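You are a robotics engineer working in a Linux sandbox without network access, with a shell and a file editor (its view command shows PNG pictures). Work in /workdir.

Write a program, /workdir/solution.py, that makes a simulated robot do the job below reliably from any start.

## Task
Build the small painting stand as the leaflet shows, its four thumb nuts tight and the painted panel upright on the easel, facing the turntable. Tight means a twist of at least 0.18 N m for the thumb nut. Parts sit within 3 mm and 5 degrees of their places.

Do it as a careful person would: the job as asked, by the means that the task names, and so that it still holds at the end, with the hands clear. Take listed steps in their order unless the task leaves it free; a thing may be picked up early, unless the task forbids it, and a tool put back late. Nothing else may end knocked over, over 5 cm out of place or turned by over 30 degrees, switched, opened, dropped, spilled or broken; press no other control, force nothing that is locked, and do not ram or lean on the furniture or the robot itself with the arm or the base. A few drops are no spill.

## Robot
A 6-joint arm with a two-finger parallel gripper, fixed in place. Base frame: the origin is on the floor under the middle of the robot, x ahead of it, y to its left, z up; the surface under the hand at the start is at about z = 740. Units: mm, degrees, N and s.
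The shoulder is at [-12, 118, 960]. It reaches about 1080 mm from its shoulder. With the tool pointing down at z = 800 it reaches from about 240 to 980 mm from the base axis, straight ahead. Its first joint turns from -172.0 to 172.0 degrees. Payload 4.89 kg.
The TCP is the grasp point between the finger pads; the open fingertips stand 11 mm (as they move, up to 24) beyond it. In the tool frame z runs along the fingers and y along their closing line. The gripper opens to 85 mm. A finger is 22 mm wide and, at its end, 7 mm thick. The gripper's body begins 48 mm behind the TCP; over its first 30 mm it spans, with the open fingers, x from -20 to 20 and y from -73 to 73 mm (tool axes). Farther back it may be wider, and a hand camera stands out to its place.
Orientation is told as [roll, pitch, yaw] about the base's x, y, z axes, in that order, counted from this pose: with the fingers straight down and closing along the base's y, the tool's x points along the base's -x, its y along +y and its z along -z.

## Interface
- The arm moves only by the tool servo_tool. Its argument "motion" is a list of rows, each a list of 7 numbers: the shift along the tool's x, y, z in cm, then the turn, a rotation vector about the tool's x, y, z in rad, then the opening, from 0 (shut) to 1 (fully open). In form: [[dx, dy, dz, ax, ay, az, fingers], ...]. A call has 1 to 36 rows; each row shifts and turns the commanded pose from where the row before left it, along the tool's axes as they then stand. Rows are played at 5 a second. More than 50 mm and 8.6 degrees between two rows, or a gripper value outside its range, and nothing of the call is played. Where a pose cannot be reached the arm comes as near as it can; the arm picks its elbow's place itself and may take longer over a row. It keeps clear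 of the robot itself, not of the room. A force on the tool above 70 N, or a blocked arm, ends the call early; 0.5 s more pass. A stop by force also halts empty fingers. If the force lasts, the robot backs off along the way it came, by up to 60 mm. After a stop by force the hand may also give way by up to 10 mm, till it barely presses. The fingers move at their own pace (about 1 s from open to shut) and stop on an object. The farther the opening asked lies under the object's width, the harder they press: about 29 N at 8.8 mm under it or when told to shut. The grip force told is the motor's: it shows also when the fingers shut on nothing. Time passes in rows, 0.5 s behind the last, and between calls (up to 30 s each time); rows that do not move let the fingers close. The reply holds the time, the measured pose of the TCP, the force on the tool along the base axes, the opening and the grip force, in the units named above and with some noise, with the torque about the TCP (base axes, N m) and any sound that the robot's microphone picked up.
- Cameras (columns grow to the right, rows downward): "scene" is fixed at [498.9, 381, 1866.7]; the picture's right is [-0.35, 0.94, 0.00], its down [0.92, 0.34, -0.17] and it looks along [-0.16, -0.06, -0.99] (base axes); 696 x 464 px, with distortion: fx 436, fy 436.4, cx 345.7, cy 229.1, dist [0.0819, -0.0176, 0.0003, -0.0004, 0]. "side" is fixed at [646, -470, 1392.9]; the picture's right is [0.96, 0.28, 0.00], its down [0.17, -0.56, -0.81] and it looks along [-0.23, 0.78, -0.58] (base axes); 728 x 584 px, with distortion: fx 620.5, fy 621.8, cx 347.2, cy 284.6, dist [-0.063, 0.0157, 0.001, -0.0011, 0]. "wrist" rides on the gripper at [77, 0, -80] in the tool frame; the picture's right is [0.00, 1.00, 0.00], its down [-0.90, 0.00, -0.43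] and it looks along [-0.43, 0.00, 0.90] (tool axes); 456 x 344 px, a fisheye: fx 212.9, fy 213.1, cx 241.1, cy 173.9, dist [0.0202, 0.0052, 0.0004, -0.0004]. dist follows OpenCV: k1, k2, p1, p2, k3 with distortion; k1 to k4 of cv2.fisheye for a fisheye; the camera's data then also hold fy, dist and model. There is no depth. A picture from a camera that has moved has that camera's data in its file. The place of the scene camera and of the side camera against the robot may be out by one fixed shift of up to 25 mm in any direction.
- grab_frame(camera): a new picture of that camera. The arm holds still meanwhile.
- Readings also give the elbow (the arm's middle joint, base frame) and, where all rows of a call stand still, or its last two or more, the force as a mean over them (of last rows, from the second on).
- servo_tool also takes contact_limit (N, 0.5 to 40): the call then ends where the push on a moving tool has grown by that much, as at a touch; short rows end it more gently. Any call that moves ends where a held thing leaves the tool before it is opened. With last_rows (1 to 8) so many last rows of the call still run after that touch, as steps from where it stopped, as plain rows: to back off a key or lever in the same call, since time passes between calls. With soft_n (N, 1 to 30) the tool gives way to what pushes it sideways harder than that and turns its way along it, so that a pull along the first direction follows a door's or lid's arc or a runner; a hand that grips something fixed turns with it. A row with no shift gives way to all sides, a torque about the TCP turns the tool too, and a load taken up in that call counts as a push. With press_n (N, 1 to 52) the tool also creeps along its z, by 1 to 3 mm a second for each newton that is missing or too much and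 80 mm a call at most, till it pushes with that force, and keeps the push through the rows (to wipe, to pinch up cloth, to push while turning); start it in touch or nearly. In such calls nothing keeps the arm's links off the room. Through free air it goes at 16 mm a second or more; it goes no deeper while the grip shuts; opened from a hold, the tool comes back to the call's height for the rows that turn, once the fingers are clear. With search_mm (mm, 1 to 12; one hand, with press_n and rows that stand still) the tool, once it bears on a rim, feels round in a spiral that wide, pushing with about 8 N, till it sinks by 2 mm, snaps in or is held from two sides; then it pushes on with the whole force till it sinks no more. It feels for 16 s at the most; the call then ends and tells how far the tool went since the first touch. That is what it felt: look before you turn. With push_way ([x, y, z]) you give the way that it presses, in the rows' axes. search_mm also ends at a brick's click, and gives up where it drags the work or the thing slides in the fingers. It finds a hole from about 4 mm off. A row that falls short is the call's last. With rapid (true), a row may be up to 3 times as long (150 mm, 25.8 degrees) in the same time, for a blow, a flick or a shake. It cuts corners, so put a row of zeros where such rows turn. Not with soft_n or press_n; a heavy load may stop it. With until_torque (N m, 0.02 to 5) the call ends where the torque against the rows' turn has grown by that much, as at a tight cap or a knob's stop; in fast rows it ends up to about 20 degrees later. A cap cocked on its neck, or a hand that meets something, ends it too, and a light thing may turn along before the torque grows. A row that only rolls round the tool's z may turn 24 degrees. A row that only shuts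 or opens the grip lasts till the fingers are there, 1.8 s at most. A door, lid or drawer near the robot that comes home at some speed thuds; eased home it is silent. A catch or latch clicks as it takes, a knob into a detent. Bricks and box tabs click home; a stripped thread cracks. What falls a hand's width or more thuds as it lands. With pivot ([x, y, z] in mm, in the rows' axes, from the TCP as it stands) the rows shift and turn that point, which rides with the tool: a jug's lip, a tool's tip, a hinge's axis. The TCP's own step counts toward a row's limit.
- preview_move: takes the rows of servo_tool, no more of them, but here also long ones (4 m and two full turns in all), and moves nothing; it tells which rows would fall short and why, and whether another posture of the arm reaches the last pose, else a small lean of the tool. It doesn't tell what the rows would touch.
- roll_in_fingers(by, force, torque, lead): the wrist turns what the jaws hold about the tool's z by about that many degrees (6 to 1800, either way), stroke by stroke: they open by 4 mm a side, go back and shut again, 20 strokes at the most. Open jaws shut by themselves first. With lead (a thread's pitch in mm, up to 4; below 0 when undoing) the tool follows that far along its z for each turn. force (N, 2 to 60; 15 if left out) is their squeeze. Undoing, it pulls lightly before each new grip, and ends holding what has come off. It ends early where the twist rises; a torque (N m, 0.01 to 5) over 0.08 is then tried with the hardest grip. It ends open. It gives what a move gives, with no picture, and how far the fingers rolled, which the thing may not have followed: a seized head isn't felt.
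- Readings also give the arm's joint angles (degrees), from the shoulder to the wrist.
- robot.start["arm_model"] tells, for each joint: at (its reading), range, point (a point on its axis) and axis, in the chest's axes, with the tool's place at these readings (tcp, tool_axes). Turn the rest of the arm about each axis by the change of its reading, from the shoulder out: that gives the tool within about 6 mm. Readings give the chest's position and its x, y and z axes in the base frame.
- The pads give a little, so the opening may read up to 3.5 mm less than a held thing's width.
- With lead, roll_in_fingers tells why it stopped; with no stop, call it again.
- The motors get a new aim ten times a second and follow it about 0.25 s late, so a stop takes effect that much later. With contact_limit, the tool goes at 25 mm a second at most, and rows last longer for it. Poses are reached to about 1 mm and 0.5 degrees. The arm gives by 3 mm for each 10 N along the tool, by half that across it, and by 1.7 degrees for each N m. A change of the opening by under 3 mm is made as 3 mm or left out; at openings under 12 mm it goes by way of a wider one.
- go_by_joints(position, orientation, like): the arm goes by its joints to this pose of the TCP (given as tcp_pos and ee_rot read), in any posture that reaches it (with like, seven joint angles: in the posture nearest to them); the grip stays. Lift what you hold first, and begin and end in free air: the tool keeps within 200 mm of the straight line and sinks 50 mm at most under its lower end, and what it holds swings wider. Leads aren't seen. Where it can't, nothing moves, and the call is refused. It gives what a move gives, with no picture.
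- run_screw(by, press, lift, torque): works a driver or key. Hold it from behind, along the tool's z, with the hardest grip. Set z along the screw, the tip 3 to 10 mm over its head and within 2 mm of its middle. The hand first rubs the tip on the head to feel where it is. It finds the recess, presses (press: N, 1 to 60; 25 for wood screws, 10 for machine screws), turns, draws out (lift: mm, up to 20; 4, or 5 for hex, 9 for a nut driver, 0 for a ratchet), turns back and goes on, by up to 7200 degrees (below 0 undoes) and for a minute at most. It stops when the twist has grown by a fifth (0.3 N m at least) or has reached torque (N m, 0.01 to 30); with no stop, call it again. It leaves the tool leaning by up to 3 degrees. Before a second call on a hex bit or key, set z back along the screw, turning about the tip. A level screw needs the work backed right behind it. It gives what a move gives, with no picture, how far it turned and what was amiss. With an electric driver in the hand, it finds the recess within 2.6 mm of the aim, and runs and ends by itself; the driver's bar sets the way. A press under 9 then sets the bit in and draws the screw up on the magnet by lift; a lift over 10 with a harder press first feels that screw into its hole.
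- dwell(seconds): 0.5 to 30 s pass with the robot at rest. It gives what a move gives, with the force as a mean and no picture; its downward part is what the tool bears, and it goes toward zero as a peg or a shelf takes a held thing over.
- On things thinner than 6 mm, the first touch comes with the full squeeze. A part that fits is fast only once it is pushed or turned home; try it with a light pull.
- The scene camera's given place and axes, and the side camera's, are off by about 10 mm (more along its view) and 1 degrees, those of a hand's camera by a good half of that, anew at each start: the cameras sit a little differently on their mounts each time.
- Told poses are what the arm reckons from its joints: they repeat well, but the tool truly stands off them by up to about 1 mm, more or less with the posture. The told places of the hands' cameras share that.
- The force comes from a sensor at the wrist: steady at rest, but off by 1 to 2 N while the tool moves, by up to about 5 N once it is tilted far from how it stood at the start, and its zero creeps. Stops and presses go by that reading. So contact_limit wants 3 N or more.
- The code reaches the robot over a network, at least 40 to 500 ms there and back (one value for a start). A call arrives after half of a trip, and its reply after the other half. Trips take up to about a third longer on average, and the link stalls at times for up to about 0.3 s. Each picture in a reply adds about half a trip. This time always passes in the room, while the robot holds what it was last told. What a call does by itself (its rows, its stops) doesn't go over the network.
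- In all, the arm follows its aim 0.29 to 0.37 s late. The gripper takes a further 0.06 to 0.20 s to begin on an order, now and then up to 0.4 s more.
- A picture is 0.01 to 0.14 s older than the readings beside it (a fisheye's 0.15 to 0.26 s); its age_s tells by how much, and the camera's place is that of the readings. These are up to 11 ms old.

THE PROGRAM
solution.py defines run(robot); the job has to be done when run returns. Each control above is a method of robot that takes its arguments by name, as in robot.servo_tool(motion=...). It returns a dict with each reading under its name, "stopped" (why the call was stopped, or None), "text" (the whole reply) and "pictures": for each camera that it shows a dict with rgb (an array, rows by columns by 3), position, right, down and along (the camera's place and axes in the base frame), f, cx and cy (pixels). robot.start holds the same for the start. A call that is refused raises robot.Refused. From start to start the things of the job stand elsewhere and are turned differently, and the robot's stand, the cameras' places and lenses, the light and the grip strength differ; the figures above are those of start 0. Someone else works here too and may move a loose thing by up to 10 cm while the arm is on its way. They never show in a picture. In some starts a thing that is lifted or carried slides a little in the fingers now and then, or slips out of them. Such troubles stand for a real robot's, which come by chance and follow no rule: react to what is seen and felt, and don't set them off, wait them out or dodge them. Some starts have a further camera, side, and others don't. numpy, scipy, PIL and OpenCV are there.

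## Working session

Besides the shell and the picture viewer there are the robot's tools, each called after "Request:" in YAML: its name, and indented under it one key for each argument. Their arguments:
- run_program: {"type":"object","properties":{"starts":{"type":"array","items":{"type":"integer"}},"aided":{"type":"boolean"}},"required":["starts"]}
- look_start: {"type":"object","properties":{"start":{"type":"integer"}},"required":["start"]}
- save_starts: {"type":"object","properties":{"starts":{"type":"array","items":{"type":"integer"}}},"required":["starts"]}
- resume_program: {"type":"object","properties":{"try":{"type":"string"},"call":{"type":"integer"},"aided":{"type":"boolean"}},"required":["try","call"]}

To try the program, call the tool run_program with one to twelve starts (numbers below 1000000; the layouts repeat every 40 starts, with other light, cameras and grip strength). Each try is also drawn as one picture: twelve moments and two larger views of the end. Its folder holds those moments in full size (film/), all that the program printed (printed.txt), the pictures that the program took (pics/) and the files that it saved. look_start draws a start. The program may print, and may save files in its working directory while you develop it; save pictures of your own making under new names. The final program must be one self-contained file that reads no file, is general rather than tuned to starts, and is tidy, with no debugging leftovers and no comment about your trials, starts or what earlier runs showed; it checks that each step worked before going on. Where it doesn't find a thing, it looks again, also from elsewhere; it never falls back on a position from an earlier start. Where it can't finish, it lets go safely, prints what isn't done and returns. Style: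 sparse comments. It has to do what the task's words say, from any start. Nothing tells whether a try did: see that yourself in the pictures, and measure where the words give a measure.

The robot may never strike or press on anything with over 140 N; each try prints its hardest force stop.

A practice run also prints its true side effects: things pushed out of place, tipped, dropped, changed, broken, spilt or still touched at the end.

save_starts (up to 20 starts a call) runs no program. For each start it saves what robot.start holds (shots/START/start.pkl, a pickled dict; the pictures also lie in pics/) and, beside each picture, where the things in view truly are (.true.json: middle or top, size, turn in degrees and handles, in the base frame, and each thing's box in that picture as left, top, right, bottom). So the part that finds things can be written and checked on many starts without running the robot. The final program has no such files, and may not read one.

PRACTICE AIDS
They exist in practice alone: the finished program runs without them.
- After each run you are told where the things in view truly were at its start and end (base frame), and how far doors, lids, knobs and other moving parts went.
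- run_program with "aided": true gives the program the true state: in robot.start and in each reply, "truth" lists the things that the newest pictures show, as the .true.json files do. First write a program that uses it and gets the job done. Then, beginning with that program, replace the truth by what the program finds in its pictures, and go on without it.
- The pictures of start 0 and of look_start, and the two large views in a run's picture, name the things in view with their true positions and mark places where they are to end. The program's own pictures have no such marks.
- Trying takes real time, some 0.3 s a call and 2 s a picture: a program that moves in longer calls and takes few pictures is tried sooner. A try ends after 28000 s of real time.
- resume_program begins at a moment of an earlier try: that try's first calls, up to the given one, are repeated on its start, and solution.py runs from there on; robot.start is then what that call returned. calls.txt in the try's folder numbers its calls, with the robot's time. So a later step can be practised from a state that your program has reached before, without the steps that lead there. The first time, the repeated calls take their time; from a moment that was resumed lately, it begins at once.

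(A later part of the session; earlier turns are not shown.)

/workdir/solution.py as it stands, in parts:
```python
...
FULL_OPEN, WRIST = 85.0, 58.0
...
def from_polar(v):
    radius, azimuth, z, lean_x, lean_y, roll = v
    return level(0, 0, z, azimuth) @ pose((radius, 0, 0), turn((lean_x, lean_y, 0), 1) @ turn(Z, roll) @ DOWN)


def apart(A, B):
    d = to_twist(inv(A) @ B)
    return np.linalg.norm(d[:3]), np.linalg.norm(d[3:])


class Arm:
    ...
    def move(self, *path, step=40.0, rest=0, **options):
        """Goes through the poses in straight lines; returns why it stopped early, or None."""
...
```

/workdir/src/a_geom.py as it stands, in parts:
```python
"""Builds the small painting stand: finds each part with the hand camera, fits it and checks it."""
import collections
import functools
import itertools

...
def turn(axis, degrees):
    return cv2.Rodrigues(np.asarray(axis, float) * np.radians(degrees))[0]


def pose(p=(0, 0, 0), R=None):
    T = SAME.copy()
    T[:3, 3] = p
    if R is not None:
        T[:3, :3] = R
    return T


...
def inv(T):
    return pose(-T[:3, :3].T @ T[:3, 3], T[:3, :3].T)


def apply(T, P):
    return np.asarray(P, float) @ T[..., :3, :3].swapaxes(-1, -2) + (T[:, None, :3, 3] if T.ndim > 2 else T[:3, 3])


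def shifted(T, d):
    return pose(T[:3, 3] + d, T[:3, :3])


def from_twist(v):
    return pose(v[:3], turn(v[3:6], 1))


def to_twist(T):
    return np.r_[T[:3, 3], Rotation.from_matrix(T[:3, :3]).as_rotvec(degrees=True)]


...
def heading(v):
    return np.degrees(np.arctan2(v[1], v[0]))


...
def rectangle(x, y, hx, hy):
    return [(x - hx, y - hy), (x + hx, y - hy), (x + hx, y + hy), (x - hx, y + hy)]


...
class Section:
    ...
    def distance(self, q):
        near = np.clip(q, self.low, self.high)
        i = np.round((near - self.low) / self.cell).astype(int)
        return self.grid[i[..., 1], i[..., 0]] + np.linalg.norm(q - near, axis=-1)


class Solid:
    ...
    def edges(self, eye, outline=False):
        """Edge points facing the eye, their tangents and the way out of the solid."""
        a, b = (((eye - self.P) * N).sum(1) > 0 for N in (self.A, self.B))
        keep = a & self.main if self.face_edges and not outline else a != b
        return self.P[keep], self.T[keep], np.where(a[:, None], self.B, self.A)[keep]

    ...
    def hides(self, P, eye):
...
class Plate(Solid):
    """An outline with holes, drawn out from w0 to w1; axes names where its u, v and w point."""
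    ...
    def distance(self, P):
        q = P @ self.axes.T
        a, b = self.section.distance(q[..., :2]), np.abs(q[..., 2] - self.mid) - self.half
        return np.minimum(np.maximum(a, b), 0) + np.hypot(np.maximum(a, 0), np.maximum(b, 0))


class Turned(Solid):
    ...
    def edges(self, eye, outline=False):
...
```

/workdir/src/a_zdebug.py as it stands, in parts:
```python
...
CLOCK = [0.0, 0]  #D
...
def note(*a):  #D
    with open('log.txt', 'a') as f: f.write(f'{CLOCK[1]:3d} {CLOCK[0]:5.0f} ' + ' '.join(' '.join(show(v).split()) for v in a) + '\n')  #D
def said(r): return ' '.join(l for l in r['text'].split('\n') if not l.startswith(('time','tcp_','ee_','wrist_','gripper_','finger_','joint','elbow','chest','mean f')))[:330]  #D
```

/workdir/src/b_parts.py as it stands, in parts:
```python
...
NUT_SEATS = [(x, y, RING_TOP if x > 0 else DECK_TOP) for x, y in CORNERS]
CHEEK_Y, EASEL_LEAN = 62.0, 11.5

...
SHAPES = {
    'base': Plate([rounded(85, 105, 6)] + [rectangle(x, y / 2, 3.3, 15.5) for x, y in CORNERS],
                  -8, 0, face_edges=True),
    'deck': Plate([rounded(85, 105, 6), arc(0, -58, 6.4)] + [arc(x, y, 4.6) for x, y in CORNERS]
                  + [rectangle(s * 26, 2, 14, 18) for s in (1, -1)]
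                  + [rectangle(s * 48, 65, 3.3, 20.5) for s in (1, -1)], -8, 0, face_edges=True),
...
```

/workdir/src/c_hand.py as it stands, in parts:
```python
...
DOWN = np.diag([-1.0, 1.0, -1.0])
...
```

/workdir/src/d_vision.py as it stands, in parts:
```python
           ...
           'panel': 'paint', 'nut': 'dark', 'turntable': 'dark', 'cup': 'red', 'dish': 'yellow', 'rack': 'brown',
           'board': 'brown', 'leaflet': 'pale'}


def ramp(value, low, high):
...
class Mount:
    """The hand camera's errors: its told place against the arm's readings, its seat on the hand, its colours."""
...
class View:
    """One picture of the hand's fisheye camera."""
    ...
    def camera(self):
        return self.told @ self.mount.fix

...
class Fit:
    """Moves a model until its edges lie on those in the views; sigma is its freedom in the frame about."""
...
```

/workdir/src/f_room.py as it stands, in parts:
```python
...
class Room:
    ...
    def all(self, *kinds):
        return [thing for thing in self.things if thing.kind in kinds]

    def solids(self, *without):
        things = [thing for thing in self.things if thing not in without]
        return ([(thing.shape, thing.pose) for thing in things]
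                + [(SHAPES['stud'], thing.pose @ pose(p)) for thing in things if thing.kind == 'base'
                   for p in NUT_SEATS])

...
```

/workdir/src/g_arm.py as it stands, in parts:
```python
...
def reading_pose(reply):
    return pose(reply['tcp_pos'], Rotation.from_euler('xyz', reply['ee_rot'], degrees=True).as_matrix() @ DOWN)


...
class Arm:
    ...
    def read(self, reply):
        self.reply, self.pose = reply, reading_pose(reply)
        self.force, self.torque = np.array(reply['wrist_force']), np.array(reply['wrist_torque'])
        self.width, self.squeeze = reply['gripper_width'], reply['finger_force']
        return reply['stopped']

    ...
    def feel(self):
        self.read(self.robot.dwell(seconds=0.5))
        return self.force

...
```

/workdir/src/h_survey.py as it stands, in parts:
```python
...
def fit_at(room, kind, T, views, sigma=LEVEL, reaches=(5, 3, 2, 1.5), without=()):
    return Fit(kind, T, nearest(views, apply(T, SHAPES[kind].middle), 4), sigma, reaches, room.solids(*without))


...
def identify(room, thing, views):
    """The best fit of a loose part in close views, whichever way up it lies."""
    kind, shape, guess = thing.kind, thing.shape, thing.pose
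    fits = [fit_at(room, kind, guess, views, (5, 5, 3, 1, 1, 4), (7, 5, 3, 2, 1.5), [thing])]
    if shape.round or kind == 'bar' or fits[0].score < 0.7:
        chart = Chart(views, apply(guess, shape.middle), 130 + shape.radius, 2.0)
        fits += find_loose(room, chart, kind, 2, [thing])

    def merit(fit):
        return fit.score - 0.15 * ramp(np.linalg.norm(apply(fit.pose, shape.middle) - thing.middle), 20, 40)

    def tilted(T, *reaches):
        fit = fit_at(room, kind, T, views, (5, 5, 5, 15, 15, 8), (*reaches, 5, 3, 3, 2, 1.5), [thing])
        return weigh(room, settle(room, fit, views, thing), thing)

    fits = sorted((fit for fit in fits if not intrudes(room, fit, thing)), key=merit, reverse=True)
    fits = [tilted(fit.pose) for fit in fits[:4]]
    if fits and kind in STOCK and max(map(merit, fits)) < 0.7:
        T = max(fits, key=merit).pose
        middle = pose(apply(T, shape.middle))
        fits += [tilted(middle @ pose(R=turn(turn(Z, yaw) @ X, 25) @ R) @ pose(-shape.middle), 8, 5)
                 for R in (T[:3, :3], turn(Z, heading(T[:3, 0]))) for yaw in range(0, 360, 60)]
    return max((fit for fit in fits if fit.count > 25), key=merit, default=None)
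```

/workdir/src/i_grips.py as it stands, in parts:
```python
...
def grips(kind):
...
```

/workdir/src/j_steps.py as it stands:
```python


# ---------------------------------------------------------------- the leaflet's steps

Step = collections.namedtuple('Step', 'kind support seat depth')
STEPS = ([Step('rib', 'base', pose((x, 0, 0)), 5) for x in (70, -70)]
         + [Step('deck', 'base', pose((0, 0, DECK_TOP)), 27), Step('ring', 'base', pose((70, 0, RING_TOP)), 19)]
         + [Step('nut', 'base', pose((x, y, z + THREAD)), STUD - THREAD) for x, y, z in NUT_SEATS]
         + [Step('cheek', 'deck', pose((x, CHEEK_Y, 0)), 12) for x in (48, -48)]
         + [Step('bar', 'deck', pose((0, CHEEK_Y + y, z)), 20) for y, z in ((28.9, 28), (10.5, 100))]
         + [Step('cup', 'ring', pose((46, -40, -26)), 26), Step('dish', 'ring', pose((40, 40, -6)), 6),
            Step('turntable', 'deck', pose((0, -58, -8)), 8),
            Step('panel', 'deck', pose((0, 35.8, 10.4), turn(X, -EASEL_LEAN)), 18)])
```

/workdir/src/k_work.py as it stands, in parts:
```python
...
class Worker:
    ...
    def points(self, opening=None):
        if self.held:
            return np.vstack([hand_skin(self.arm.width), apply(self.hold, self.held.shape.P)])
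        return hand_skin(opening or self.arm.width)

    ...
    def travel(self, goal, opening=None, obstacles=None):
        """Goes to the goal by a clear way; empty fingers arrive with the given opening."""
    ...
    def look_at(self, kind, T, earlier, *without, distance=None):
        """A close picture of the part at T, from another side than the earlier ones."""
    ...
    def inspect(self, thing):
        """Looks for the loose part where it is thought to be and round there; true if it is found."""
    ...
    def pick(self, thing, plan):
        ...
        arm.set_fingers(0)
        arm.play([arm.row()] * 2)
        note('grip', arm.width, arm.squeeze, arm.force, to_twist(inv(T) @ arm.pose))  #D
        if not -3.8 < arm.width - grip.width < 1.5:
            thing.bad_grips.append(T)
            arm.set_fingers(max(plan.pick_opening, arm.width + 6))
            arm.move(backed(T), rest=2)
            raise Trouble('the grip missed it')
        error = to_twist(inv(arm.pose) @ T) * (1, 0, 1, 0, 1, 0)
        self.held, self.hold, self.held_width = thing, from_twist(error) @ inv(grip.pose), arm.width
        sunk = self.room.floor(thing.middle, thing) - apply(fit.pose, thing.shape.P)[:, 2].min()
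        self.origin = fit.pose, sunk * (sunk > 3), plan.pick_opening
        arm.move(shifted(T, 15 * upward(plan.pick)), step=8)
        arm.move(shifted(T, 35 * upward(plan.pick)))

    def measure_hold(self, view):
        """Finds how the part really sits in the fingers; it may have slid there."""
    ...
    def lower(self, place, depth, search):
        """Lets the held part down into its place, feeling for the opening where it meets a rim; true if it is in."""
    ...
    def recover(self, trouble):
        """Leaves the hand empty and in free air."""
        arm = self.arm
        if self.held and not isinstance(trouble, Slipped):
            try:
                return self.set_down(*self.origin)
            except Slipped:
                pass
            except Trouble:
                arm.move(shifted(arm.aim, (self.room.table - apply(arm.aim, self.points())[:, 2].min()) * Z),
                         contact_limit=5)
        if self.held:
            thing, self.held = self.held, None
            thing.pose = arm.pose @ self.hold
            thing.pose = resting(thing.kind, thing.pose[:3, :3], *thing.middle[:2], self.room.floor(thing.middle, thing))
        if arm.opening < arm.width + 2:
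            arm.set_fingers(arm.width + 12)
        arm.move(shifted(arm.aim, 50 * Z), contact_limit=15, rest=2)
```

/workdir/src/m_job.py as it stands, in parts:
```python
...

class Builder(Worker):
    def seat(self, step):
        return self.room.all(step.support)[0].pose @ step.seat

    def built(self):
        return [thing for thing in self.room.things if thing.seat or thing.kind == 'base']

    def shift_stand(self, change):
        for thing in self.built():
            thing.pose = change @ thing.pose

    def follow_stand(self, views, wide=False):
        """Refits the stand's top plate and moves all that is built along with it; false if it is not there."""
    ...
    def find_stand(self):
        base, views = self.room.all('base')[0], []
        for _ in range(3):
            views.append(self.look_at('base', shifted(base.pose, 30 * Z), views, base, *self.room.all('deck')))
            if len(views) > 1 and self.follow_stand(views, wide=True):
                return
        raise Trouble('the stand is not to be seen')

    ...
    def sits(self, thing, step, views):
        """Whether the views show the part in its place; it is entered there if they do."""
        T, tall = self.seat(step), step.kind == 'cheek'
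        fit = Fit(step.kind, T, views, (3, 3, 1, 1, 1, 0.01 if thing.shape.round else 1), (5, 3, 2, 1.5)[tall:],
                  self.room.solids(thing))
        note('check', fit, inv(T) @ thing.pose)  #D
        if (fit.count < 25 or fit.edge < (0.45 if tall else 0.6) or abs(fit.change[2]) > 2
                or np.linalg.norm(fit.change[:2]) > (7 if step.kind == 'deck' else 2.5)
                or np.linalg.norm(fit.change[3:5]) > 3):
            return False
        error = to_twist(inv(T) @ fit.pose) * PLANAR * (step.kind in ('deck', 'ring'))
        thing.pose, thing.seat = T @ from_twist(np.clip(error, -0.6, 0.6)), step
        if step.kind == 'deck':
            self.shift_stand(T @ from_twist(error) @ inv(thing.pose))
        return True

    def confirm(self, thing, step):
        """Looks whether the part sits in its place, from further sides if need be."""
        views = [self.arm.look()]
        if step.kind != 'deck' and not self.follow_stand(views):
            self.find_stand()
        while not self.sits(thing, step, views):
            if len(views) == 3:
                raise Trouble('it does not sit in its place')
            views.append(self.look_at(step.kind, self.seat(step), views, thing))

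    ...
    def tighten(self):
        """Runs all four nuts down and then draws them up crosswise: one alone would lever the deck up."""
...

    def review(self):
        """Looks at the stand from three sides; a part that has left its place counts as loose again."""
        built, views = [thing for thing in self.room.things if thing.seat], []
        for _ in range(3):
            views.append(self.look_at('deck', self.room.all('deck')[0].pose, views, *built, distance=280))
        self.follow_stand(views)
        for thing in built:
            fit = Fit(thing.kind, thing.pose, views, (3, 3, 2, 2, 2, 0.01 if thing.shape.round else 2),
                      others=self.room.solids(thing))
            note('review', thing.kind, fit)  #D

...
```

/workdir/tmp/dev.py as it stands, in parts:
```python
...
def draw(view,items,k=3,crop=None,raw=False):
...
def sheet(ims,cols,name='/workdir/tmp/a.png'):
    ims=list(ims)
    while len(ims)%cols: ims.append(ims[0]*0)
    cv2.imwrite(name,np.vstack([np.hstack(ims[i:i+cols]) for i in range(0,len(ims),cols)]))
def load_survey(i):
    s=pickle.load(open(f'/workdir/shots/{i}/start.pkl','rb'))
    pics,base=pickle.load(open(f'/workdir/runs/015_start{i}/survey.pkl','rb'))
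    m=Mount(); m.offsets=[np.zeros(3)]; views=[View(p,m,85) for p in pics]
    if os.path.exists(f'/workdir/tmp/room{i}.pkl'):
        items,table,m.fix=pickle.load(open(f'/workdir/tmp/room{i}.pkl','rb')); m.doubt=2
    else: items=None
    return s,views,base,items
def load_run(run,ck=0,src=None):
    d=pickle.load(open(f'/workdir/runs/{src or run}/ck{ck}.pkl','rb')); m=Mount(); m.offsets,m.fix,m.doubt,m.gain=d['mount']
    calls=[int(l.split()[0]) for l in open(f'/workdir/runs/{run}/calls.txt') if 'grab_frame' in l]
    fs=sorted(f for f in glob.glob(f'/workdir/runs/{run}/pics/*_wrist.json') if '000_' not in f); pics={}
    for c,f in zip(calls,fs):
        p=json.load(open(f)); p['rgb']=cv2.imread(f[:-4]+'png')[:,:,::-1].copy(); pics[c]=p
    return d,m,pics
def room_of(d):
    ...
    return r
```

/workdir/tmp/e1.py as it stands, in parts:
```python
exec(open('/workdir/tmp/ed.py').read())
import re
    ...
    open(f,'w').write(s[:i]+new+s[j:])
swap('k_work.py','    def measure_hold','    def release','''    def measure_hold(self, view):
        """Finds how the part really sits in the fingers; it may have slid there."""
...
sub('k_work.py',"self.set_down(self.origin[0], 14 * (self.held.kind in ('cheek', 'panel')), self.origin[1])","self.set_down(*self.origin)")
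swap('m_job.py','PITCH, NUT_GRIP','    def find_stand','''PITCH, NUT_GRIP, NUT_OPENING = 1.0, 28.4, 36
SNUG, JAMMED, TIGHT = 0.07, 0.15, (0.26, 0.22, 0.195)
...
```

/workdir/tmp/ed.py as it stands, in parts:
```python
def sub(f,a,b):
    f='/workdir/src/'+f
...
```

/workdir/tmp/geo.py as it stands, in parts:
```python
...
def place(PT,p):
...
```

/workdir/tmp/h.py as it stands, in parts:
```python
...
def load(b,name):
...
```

View /workdir/runs/024_start27/film.png

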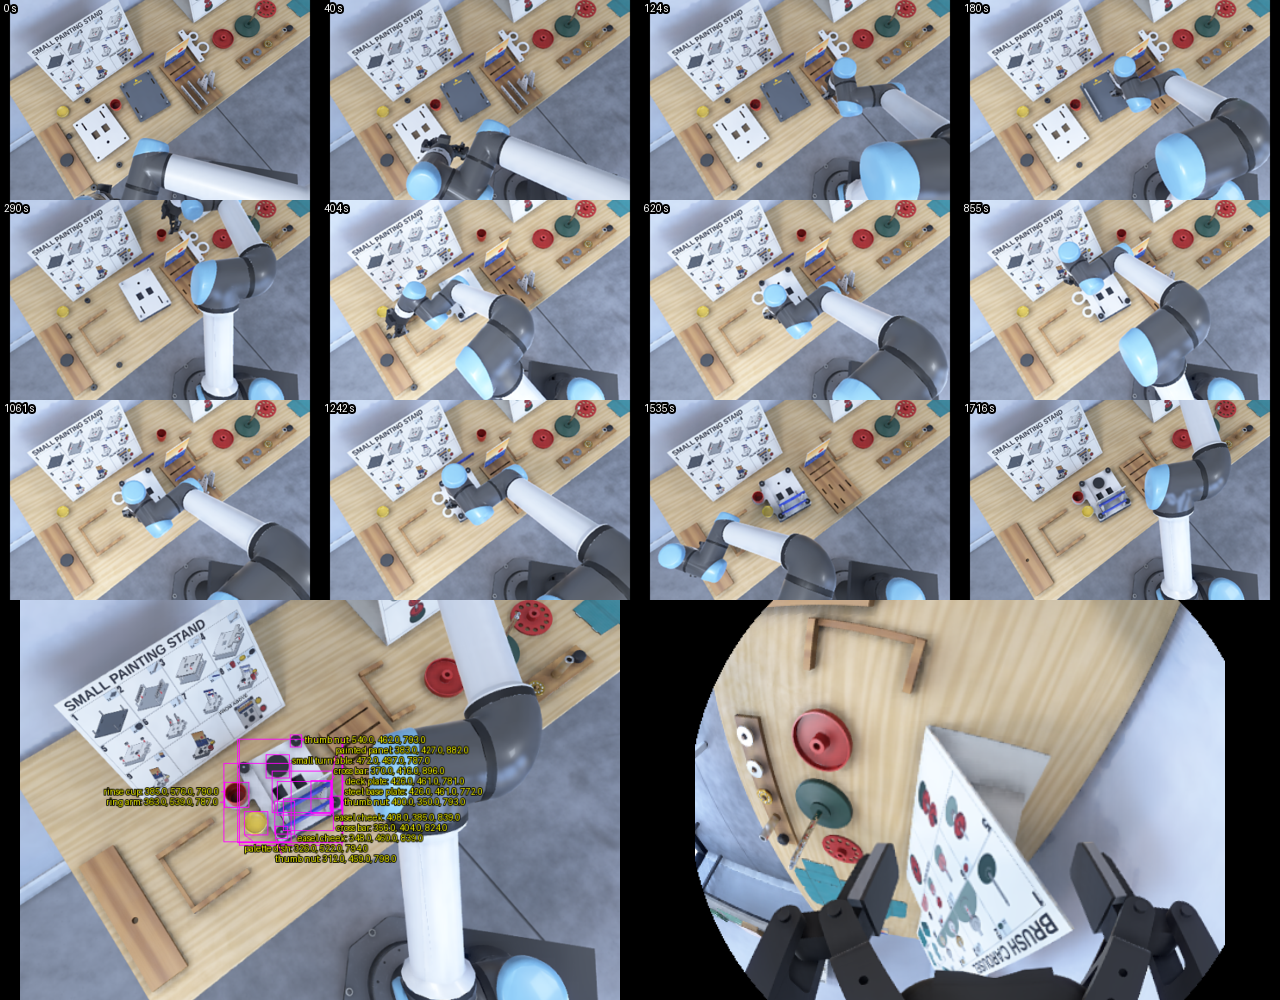

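```bash
cd /workdir && head -3 runs/024_start27/calls.txt | cut -c1-100; grep -c grab runs/024_start27/calls.txt; ls runs/024_start27/pics | head -5;  ls runs/024_start27/pics/*wrist.png | wc -l; cat > tmp/t27.py <<'EOF'
exec(open('/workdir/tmp/dev.py').read())
def load_res(run,ck,first):
    d=pickle.load(open(f'/workdir/runs/{run}/ck{ck}.pkl','rb')); m=Mount(); m.offsets,m.fix,m.doubt,m.gain=d['mount']
    calls=[int(l.split()[0]) for l in open(f'/workdir/runs/{run}/calls.txt') if 'grab_frame' in l]
    fs=sorted(f for f in glob.glob(f'/workdir/runs/{run}/pics/*_wrist.json') if '000_' not in f); pics={}
    for c,f in zip(calls[::-1],fs[::-1]):
        p=json.load(open(f)); p['rgb']=cv2.imread(f[:-4]+'png')[:,:,::-1].copy(); pics[c]=p
    return d,m,pics
d,m,pics=load_res('024_start27',16,657); r=room_of(d)
deck=r.all('deck')[0].pose; T=deck@STEPS[15].seat
if __name__=='__main__':
    ims=[]
    for c in (714,723,728,732,734,740):
        v=View(pics[c],m,85 if c>730 else 18)
        ims.append(draw(v,[('panel',T)],2,(600,600)) if c>725 else cv2.resize(v.rgb[22:322,90:390,::-1],(600,600)))
    sheet(ims,3)
EOF
python3 tmp/t27.py
```

```text
1 0.1 s grab_frame
2 2.1 s go_by_joints
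3 5.8 s servo_tool
132
720_wrist.json
720_wrist.png
722_wrist.json
722_wrist.png
725_wrist.json
37
```

View /workdir/tmp/a.png

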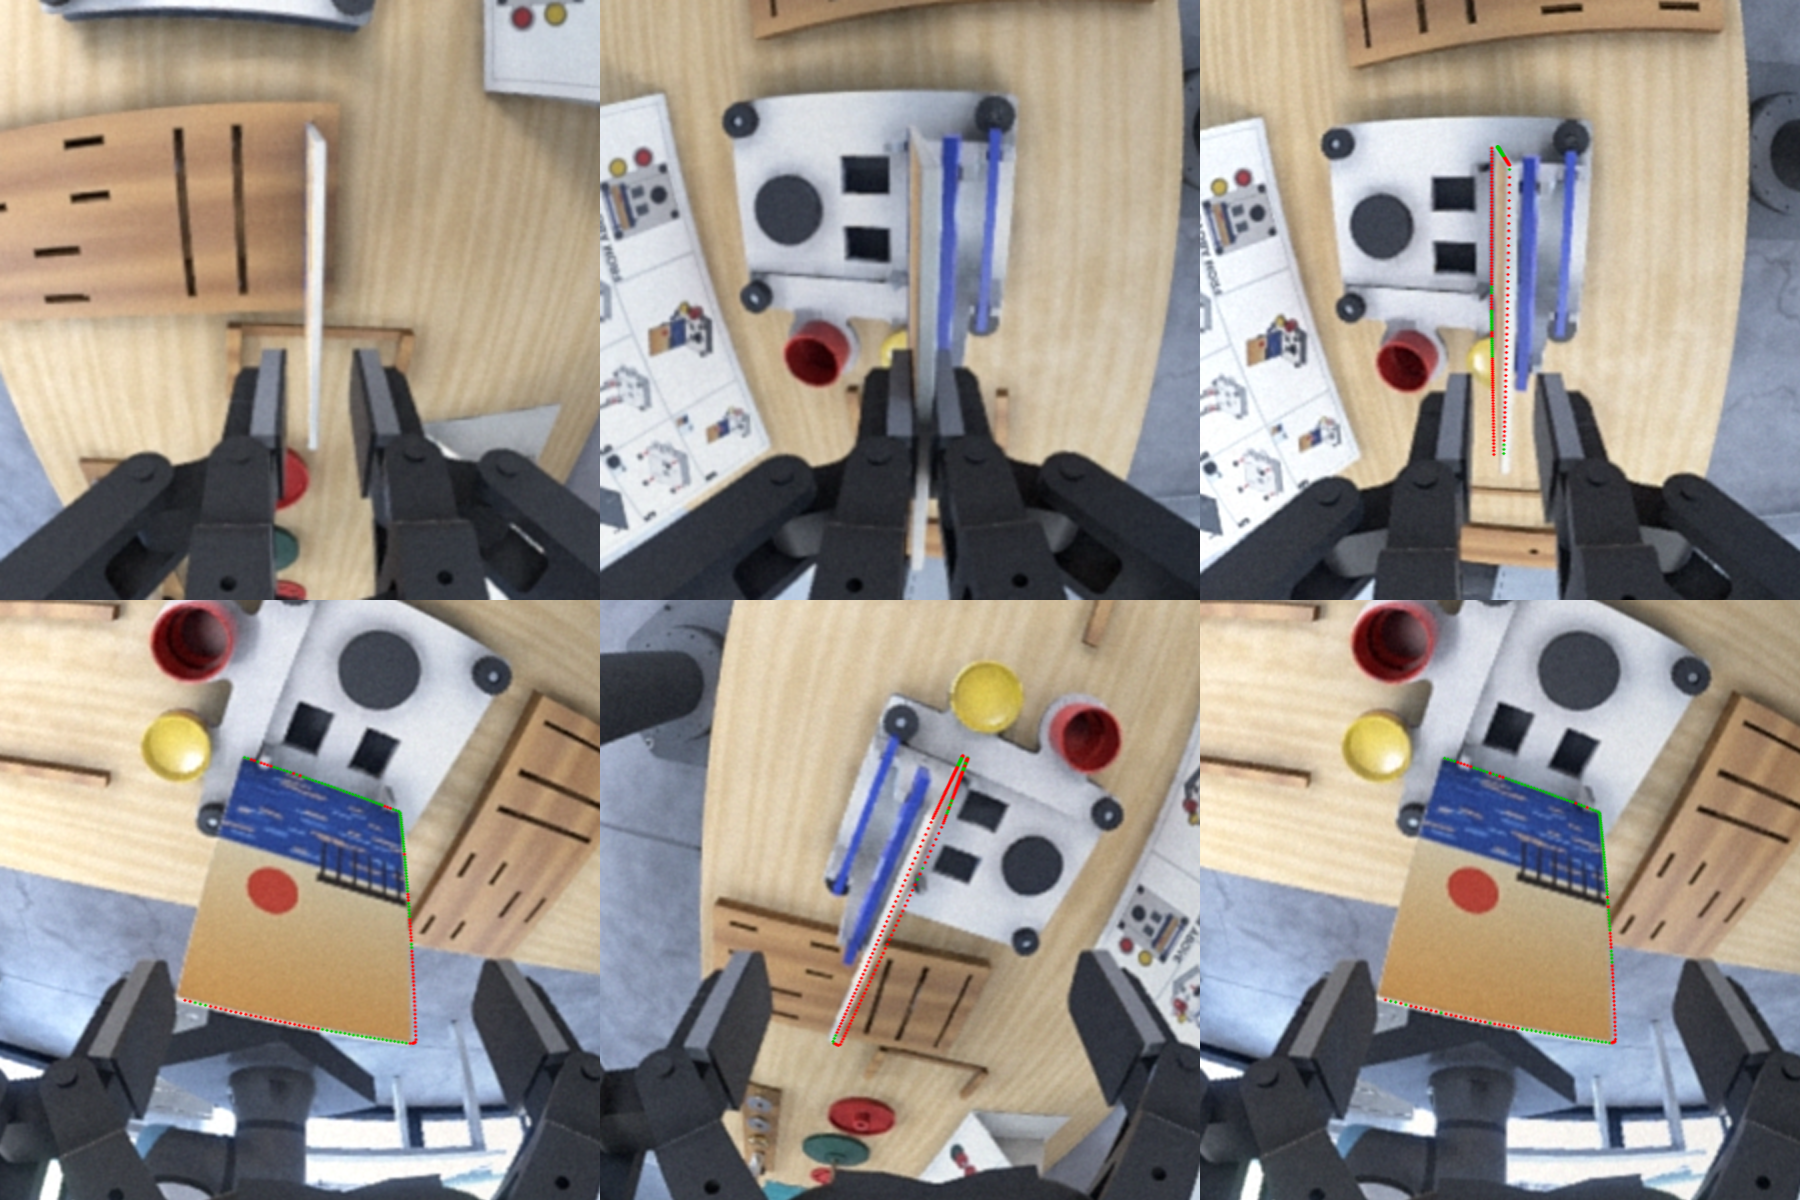

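```bash
cd /workdir && sed -i 's/CHEEK_Y, EASEL_LEAN = 62.0, 11.5/CHEEK_Y, EASEL_LEAN = 62.0, 12.0/' src/b_parts.py && sed -i 's/pose((0, 35.8, 10.4)/pose((0, 35.6, 10.4)/' src/j_steps.py && cat > tmp/t28.py <<'EOF'
__name__='x'
exec(open('/workdir/tmp/t27.py').read())
def test(r,step,views,without):
    T=r.all(step.support)[0].pose@step.seat
    out=[]
    for reaches in ((3,2,1.5),(5,3,2,1.5)):
        f=Fit(step.kind,T,views,(3,3,1,1,1,0.01 if SHAPES[step.kind].round else 1),reaches,r.solids(*without))
        out.append(f'e{f.edge:.2f} c{f.colour:.2f} n{f.count} d{f.change.round(1)}')
    return ' | '.join(out)
pan=r.all('panel')[0]
for cs in ((728,),(728,732),(728,732,734),(740,),(742,),(744,)):
    print('panel',cs,test(r,STEPS[15],[View(pics[c],m,85 if c>730 else 18) for c in cs],[pan]))
for c in (680,704): print('absent panel',test(r,STEPS[15],[View(pics[c],m,66)],[pan]))
for s in (0,1,3,7,27):
    run=f'023_start{s}'; kind=None
    for l in open(f'/workdir/runs/{run}/log.txt'):
        w=l.split()
        if w[2]=='STEP': k=int(w[3]); kind=w[4]
        if w[2]=='check' and kind=='cheek':
            d,m,pics=load_run(run,k) if 'kk' not in globals() or kk!=(s,k) else (d,m,pics); kk=(s,k)
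            r=room_of(d); v=View(pics[int(w[0])],m,20)
            print(run,w[0],'cheek',test(r,STEPS[k-1],[v],[]))
            if k==9: print('    absent',test(r,STEPS[k],[v],[]))
EOF
python3 tmp/t28.py | sed 's/  */ /g'
```

```text
panel (728,) e0.79 c0.33 n231 d[-2.7 0. -0.3 0.3 0.6 0.7] | e0.78 c0.34 n235 d[-2.7 -0.1 -0.5 0.3 0.5 0.8]
panel (728, 732) e0.75 c0.04 n470 d[-1.6 -0.6 -1.4 -0.1 -0.3 1.2] | e0.76 c0.05 n473 d[-1.8 -0.7 -0.8 -0.1 -0.3 1.3]
panel (728, 732, 734) e0.68 c0.25 n645 d[-2.2 0.1 -0.3 0.3 0.5 0.1] | e0.68 c0.21 n583 d[-2.5 0.5 -0.7 0.7 0.8 0.2]
panel (740,) e0.87 c-0.26 n169 d[-0.8 -1.4 -1. 1.1 -0.6 0.1] | e0.94 c-0.26 n168 d[-0.3 0.3 -1.2 -0.2 -0.2 0.2]
panel (742,) e0.85 c-0.19 n197 d[-0.5 0.6 -2. 0.3 0.1 -0.2] | e0.85 c-0.19 n197 d[-0.5 0.6 -2. 0.3 0.1 -0.2]
panel (744,) e0.78 c-0.37 n254 d[-0.5 0.2 0.2 0.4 -0.5 0.1] | e0.61 c-0.12 n249 d[-1.4 -3.3 0.5 -0.2 1.6 -0.4]
absent panel e0.17 c-0.02 n17 d[ 0.3 0.3 0. -0. -0.1 0.2] | e0.20 c-0.02 n18 d[ 1. 0.8 0.1 0.3 -0. -0.5]
absent panel e0.11 c-0.02 n96 d[ 1.7 -0.2 0.1 -0. -0.1 0. ] | e0.13 c-0.02 n99 d[ 0.6 -2. -0.5 0.6 -1. 0.2]
023_start0 563 cheek e0.70 c0.05 n186 d[-1.4 -1.1 0.4 -0.5 -0.1 -0.5] | e0.71 c0.06 n186 d[-1.3 -1.1 0.4 -0.4 -0.1 -0.5]
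 absent e0.09 c-0.00 n183 d[ 0.4 0.1 0.2 0.2 0.5 -0.4] | e0.13 c0.01 n177 d[-1.8 -2.2 -0. -0.4 0.9 0.5]
023_start0 646 cheek e0.52 c0.04 n177 d[-0. -0.4 -0. 0.1 -0.1 -0.2] | e0.29 c0.04 n167 d[-0.1 -0.5 0.2 -1.5 -1.2 -1.6]
023_start0 650 cheek e0.50 c0.12 n156 d[ 0.9 -0.1 -0.1 0.2 0.4 -0.4] | e0.50 c0.12 n156 d[ 0.9 -0.1 -0.1 0.2 0.4 -0.5]
023_start0 652 cheek e0.73 c0.02 n162 d[ 0.4 -0. -0.4 0.4 -0.5 -0. ] | e0.73 c0.02 n162 d[ 0.4 -0. -0.4 0.4 -0.5 -0. ]
023_start1 555 cheek e0.75 c0.04 n157 d[-1.3 -1. -0.4 0.2 -0.1 -0.2] | e0.70 c0.03 n162 d[-2. -0.8 0.1 -0.1 -0. 0.9]
 absent e0.22 c-0.02 n177 d[-2.8 -1.6 -0. -1.1 0.3 0.4] | e0.13 c-0.00 n183 d[ 0.2 1.1 -0.1 -0.5 -0.2 0.1]
023_start1 579 cheek e0.65 c0.05 n162 d[-1.4 -1.8 0.1 -1. 0.3 -0.1] | e0.66 c0.05 n175 d[-1. -2.1 0.1 -1.1 0.2 -0.9]
023_start3 495 cheek e0.81 c0.38 n188 d[ 0. -0. 0.1 0. 0.1 -0.1] | e0.81 c0.38 n188 d[ 0.1 0. 0. 0. 0.1 -0.1]
 absent e0.07 c0.06 n186 d[ 0.1 -0.8 -0.1 0.2 -0.2 -0.2] | e0.07 c0.06 n186 d[ 0. -0.8 -0.1 0.2 -0.2 -0.2]
023_start3 519 cheek e0.85 c0.35 n188 d[ 0.5 0.2 0.4 -0. 0.1 0. ] | e0.85 c0.35 n188 d[ 0.5 0.2 0.4 -0. 0.1 0.1]
023_start7 571 cheek e0.80 c0.20 n188 d[-0.3 -0.1 -0.1 0.2 0.4 -0.6] | e0.80 c0.20 n188 d[-0.3 -0.1 -0.1 0.2 0.4 -0.6]
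 absent e0.15 c0.02 n187 d[-0.2 -0.1 0. 0. 0.4 -0.2] | e0.15 c0.03 n187 d[-0.2 -0.5 0. 0.3 0.5 -0. ]
023_start7 595 cheek e0.79 c0.24 n168 d[-0.6 -0.6 0.3 -0.2 0.2 -0.4] | e0.79 c0.24 n168 d[-0.5 -0.6 0.2 -0.2 0.2 -0.4]
023_start27 555 cheek e0.61 c0.03 n175 d[-0.8 -1.1 -0. 0.2 0.1 -0.3] | e0.65 c0.03 n187 d[-0.8 -1.1 -0. 0.2 0.1 -0.3]
 absent e0.14 c-0.02 n183 d[-0. 1.5 -0.1 -0.7 -0.4 0.3] | e0.15 c0.03 n187 d[ 3.7 -1.3 0.1 0.6 0.5 0.2]
023_start27 580 cheek e0.56 c0.05 n162 d[-1.1 -0.7 0.1 -0. 0.4 0.2] | e0.53 c0.04 n167 d[-0.7 -1.4 0.2 -0.8 0.2 -1.3]
023_start27 584 cheek e0.64 c0.51 n140 d[ 0.3 -1.2 -2.2 0.3 0.4 0.5] | e0.63 c0.50 n141 d[ 0.3 -1.2 -2.2 0.3 0.4 0.4]
023_start27 586 cheek e0.81 c0.37 n168 d[-0. -0.2 -0.2 0. -0.5 -0.8] | e0.80 c0.36 n165 d[-0.1 -0.2 -0.2 0. -0.5 -0.8]
```

```bash
cd /workdir && python3 - <<'EOF'
import json,glob
for i in (0,1,3,7,15,22,27,8,21):
    for f in sorted(glob.glob(f'shots/{i}/pics/*scene*.true.json'))[:1]:
        d=json.load(open(f)); d=d['things'] if isinstance(d,dict) and 'things' in d else d
        print(i,[{k:v for k,v in t.items() if k not in('box','name')} for t in d if 'panel' in str(t)])
EOF
cat > tmp/t29.py <<'EOF'
__name__='x'
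exec(open('/workdir/tmp/t27.py').read())
pan=r.all('panel')[0]; T=deck@STEPS[15].seat
V=[View(pics[c],m,85 if c>730 else 18) for c in (728,732,734,740,742,744)]
for hw,h in ((63.5,178),(64.2,178),(65,178),(65,180),(65.7,180),(64.2,180)):
    SHAPES['panel']=Plate([rectangle(0,h/2,hw,h/2)],-2,2,(X,Z,-Y))
    f=Fit('panel',T,V,(3,3,1,1,1,1),(3,2,1.5,1.5),r.solids(pan)); print(hw,h,f.edge,f.count,f.change)
EOF
python3 tmp/t29.py
```

```text
0 [{'centre': [665.0, 301.0, 834.0], 'size': [127.0, 4.0, 178.0], 'yaw': -36.0, 'tilt': 3, 'foot_top_z': [745.0, 923.0]}]
1 [{'centre': [632.0, 366.0, 834.0], 'size': [127.0, 4.0, 178.0], 'yaw': -45.0, 'tilt': 3, 'foot_top_z': [745.0, 923.0]}]
3 [{'centre': [578.0, 323.0, 834.0], 'size': [127.0, 4.0, 178.0], 'yaw': -48.0, 'tilt': 3, 'foot_top_z': [745.0, 923.0]}]
7 [{'centre': [655.0, -229.0, 834.0], 'size': [127.0, 4.0, 178.0], 'yaw': -90.0, 'tilt': 3, 'foot_top_z': [745.0, 923.0]}]
15 [{'centre': [586.0, -192.0, 834.0], 'size': [127.0, 4.0, 178.0], 'yaw': -90.0, 'tilt': 3, 'foot_top_z': [745.0, 923.0]}]
22 [{'centre': [859.0, -196.0, 834.0], 'size': [127.0, 4.0, 178.0], 'yaw': -89.0, 'tilt': 3, 'foot_top_z': [745.0, 923.0]}]
27 [{'centre': [624.0, 341.0, 834.0], 'size': [127.0, 4.0, 178.0], 'yaw': -45.0, 'tilt': 3, 'foot_top_z': [745.0, 923.0]}]
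8 [{'centre': [555.0, 277.0, 834.0], 'size': [127.0, 4.0, 178.0], 'yaw': -45.0, 'tilt': 3, 'foot_top_z': [745.0, 923.0]}]
21 [{'centre': [695.0, 364.0, 834.0], 'size': [127.0, 4.0, 178.0], 'yaw': -44.0, 'tilt': 3, 'foot_top_z': [745.0, 923.0]}]
63.5 178 0.7284874687548593 1253 [-0.59  0.18  0.42  0.44 -0.56  0.03]
64.2 178 0.7199944469141898 1248 [-0.98  0.59  0.36  0.38 -0.57  0.08]
65 178 0.6465278802750908 1383 [-1.55  1.22  0.32  0.37 -0.56  0.13]
65 180 0.6276282753593331 1464 [-1.46  1.04 -1.52 -0.   -0.43  0.11]
65.7 180 0.613337523953022 1470 [-1.96  1.51 -1.59 -0.05 -0.41  0.17]
64.2 180 0.6881477932770204 1394 [-0.89  0.44 -1.46  0.05 -0.43  0.03]
```

```bash
cd /workdir && cat >> tmp/ed.py <<'EOF'
def swap(f,start,end,new):
    f='/workdir/src/'+f; s=open(f).read(); i=s.index(start); j=s.index(end,i+1) if end else len(s)
    open(f,'w').write(s[:i]+new+s[j:])
EOF
cat > tmp/e2.py <<'EOF'
exec(open('/workdir/tmp/ed.py').read())
sub('a_geom.py','import collections\n','import collections\nimport contextlib\n')
sub('d_vision.py',"'board': 'brown', 'leaflet': 'pale'}\n","'board': 'brown', 'leaflet': 'pale'}\nFAINT = ('cheek', 'panel')  # their colours hardly stand out from what is behind them\n")
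sub('h_survey.py',"""    return max((fit for fit in fits if fit.count > 25), key=merit, default=None)""",
"""    if kind in FAINT:
        fits.append(fit_at(room, kind, guess, views, (3, 3, 2, 3, 3, 3), (3, 3, 2, 1.5), [thing]))
        for fit in fits:
            if max(apart(fit.pose, guess)) < 8:
                fit.score = max(fit.score, fit.edge - 0.1)
    return max((fit for fit in fits if fit.count > 25), key=merit, default=None)""")
swap('m_job.py',"        T, tall = self.seat(step)","        error = to_twist",
"""        T, faint = self.seat(step), step.kind in FAINT
        fit = Fit(step.kind, T, views, (3, 3, 1, 1, 1, 0.01 if thing.shape.round else 1),
                  (3, 2, 1.5) if faint else (5, 3, 2, 1.5), self.room.solids(thing))
        note('check', step.kind, fit, inv(T) @ thing.pose)  #D
        aside, height, tilt = np.linalg.norm(fit.change[:2]), abs(fit.change[2]), np.linalg.norm(fit.change[3:5])
        if (fit.count < 25 or fit.edge < (0.45 if faint else 0.6) or aside > (7 if step.kind == 'deck' else 2.8)
                or height > 2.2 or tilt > 3):
            return False
""")
swap('m_job.py','    def review',None,'''    def survey_stand(self):
        deck, views = self.room.all('deck')[0], []
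        for _ in range(3):
            views.append(self.look_at('deck', deck.pose, views, *self.built(), distance=280))
        if not self.follow_stand(views):
            self.find_stand()
        return views

    def review(self):
        """Looks once more at the parts that aren't bolted down, and puts back what has left its place."""
        views = self.attempt(self.survey_stand)
        for step in STEPS[BOLTED:]:
            thing = next(thing for thing in self.room.things if thing.seat is step)
            try:
                if not self.sits(thing, step, views):
                    self.confirm(thing, step)
            except Trouble:
                thing.seat = None
                self.attempt(self.fit_part, step)

    def attempt(self, job, *arguments):
        for tries_left in reversed(range(5)):
            try:
                return job(*arguments)
            except Trouble as trouble:
                note('TROUBLE', repr(trouble))  #D
                with contextlib.suppress(Trouble):
                    self.recover(trouble)
                if isinstance(trouble, Lost) or not tries_left:
                    raise

    def build(self):
        self.attempt(self.survey)
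        for step in STEPS:
            if step is STEPS[BOLTED]:
                save(self, 'tighten')  #D
                self.tighten()
            save(self, step.kind)  #D
            self.attempt(self.fit_part, step)
        save(self, 'review')  #D
        self.review()
        save(self, 'end')  #D

    def undone(self):
        missing = collections.Counter(step.kind for step in STEPS
                                      if not any(thing.seat is step for thing in self.room.things))
        return [f'fitting {count} x {kind}' for kind, count in missing.items()] + ['tightening the nuts'] * (not self.tight)

    def park(self):
        self.travel(from_polar((560, heading(self.arm.pose[:3, 3]), self.room.table + 340, 0, 0, 0)), FULL_OPEN)


def run(robot):
    robot = Spy(robot)  #D
    builder = Builder(robot)
    try:
        builder.build()
        print('The painting stand is built.')
    except Trouble as trouble:
        print(f'Stopped, as {trouble}. Not done: {", ".join(builder.undone() or ["the last check"])}.')
    with contextlib.suppress(Trouble):
        builder.park()
''')
sub('m_job.py',"class Builder(Worker):\n","class Builder(Worker):\n    tight = False\n\n")
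sub('m_job.py',"                break\n\n    def survey_stand","                break\n        self.tight = True\n\n    def survey_stand")
sub('m_job.py',"        if step.kind != 'deck' and not self.follow_stand(views):","        if step.kind != 'deck' and not self.follow_stand(views):")
open('/workdir/src/j_steps.py','a').write("BOLTED = 8  # the nuts are tightened after so many steps\n")
sub('k_work.py',"""                arm.move(shifted(arm.aim, (self.room.table - apply(arm.aim, self.points())[:, 2].min()) * Z),
                         contact_limit=5)""","""                drop = apply(arm.aim, self.points())[:, 2].min() - self.room.table
                with contextlib.suppress(Trouble):
                    arm.move(shifted(arm.aim, -drop * Z), contact_limit=5)""")
open('/workdir/src/a_zdebug.py','a').write('''import pickle  #D
CK = [0]  #D
def save(b, what):  #D
    m = b.arm.mount; note('STEP', CK[0], what, 'cpu', time.process_time())  #D
    pickle.dump(dict(things=[(t.kind, t.pose, [k for k, s in enumerate(STEPS) if s is t.seat]) for t in b.room.things], table=b.room.table, spots=b.room.spots, mount=(m.offsets, m.fix, m.doubt, m.gain), aim=b.arm.aim, opening=b.arm.opening, call=CLOCK[1]), open(f'ck{CK[0]}.pkl', 'wb')); CK[0] += 1  #D
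class Spy:  #D
    def __init__(s, r): s.r = r; s.start = r.start; s.Refused = r.Refused  #D
    def __getattr__(s, n):  #D
        def f(**k):  #D
            o = getattr(s.r, n)(**k); CLOCK[1] += 1; CLOCK[0] = o.get('time', CLOCK[0])  #D
            if 'sound' in o.get('text', '') or 'heard' in o.get('text', ''): note('SOUND', said(o))  #D
            return o  #D
        return f  #D
''')
EOF
python3 tmp/e2.py && cat > final.sh <<'EOF'
#!/bin/sh
# the program without debugging lines -> $1 (default solution.py)
cd /workdir
cat src/[a-y]_*.py | grep -v '#D$' > ${1:-solution.py}
python3 -m py_compile ${1:-solution.py}
EOF
chmod +x final.sh && ./final.sh tmp/final.py && ./build.sh && python3 -m pyflakes tmp/final.py 2>&1 | head; awk 'length>120' tmp/final.py; wc tmp/final.py
```

```text
python3.13: No module named pyflakes
                  + (fit.kind in STOCK) * (0.2 * ramp(abs(gap), 2, 7) + 0.35 * ramp(fit.count / (facing + 1), 0.4, 0.15)))
                if len(tried) < 4 and fit.score > 0.35 and all(np.linalg.norm(p - q) > 40 for q in tried) and not intrudes(room, fit):
            thing.pose = resting(thing.kind, thing.pose[:3, :3], *thing.middle[:2], self.room.floor(thing.middle, thing))
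            on_it = [(shape, T @ inv(plate.pose) @ U) for shape, U in room.solids(plate, *set(room.things) - set(built))]
        return [f'fitting {count} x {kind}' for kind, count in missing.items()] + ['tightening the nuts'] * (not self.tight)
 1850 11175 88280 tmp/final.py
```

```bash
cd /workdir && cat > tmp/fake.py <<'EOF'
__name__='x'
exec(open('/workdir/tmp/t27.py').read())
os.chdir('/tmp')
class Fake:
    class Refused(Exception): pass
    def __init__(s,i,pics):
        s.start=pickle.load(open(f'/workdir/shots/{i}/start.pkl','rb')); s.T=reading_pose(s.start); s.w=85; s.pics=pics; s.stop=None; s.n=0
    def reply(s,stopped=None):
        r=dict(s.start); R=s.T[:3,:3]@DOWN
        r.update(tcp_pos=list(s.T[:3,3]),ee_rot=list(Rotation.from_matrix(R).as_euler('xyz',degrees=True)),gripper_width=s.w,stopped=stopped,text=''); return r
    def servo_tool(s,motion,**k):
        assert len(motion)<=36; json.dumps([motion,k])
        for row in motion:
            s.T=s.T@from_twist(np.r_[np.array(row[:3])*10,np.degrees(row[3:6])]); s.w=max(6,row[6]*85)
            if s.stop and 'contact_limit' in k and s.stop(s.T): return s.reply('touch')
        return s.reply()
    def go_by_joints(s,**k): return s.reply()
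    def dwell(s,**k): return s.reply()
    def grab_frame(s,camera):
        s.n+=1; p=s.pics[s.n%len(s.pics)]; return {'pictures':{'wrist':p}}
def builder(pics):
    f=Fake(27,pics); b=Builder(f); b.room=room_of(d); b.arm.mount=m; return f,b
f,b=builder([pics[c] for c in (732,734,740)])
pan=b.room.all('panel')[0]; pan.pose=b.seat(STEPS[15])
print(b.undone())
b.confirm(pan,STEPS[15]); print(b.undone())
b.find_stand(); print('inspect',b.inspect(pan),to_twist(inv(b.seat(STEPS[15]))@pan.pose))
b.review(); b.park(); print(b.arm.pose[:3,3])
ch=b.room.all('cheek')[0]; b.held=ch; b.hold=inv(grips('cheek')[0].pose); b.held_width=6; b.arm.opening=0
place=ch.pose; b.hold=inv(pose((0,9,84),DOWN@turn(Z,90))); T=place@inv(b.hold); f.T=shifted(T,30*Z); b.arm.feel(); b.arm.aim=b.arm.pose
f.stop=lambda U:U[2,3]<T[2,3]+11; print(b.lower(place,12,3))
b.held=b.room.all('turntable')[0]; b.hold=inv(pose((0,0,33.4),DOWN@turn(Z,90))); b.measure_hold(View(pics[699],m,52))
print(open('/tmp/log.txt').read()[-4200:]); os.remove('/tmp/log.txt')
EOF
python3 tmp/fake.py | cut -c1-170
```

```text
['fitting 1 x panel', 'tightening the nuts']
['tightening the nuts']
inspect True [-2.7   0.92 -1.31 -0.19 -0.3  -0.08]Traceback (most recent call last):
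  File "lib", line 1856, in review
  File "lib", line 1720, in confirm
x.Trouble: it does not sit in its place

During handling of the above exception, another exception occurred:

Traceback (most recent call last):
  File "/workdir/tmp/fake.py", line 28, in <module>
    b.review(); b.park(); print(b.arm.pose[:3,3])
    ~~~~~~~~^^
  File "lib", line 1859, in review
  File "lib", line 1864, in attempt
  File "lib", line 1760, in fit_part
  File "lib", line 1725, in set_aside
x.Trouble: there is no room to grip the cheek
```

```bash
cd /workdir && cat > tmp/t30.py <<'EOF'
__name__='x'
exec(open('/workdir/tmp/t27.py').read())
v=View(pics[732],m,85); s=SHAPES['panel']; eye=apply(inv(T),v.camera[:3,3]); print(eye)
P,_,_=s.edges(eye); print(len(P),(P[:,0]>63).sum(),(P[:,0]<-63).sum(), s.hides(P,eye)[P[:,0]>63].sum(), s.hides(P,eye)[P[:,0]<-63].sum())
print(s.distance(P[P[:,0]>63])[:3],s.distance(P[P[:,0]<-63])[:3], s.section.cell, s.distance(np.array([(63.4,0,50),(63.2,0,50),(-63.4,0,50),(-63.2,0,50)])))
pan=r.all('panel')[0]
ims=[]
V=[View(pics[c],m,85 if c>730 else 18) for c in (728,732,734,740,742,744)]
f=Fit('panel',T,V,(3,3,1,1,1,1),(3,2,1.5,1.5),r.solids(pan))
for v in (V[1],V[4],V[5]): ims.append(draw(v,[('panel',f.pose)],4,(640,800)))
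sheet(ims,3)
EOF
python3 tmp/t30.py
```

```text
[  65.72 -192.45  243.48]
254 76 76 0 0
[0. 0. 0.] [0. 0. 0.] 0.2966666666666667 [-0.3 -0.3 -0.3 -0.3]
```

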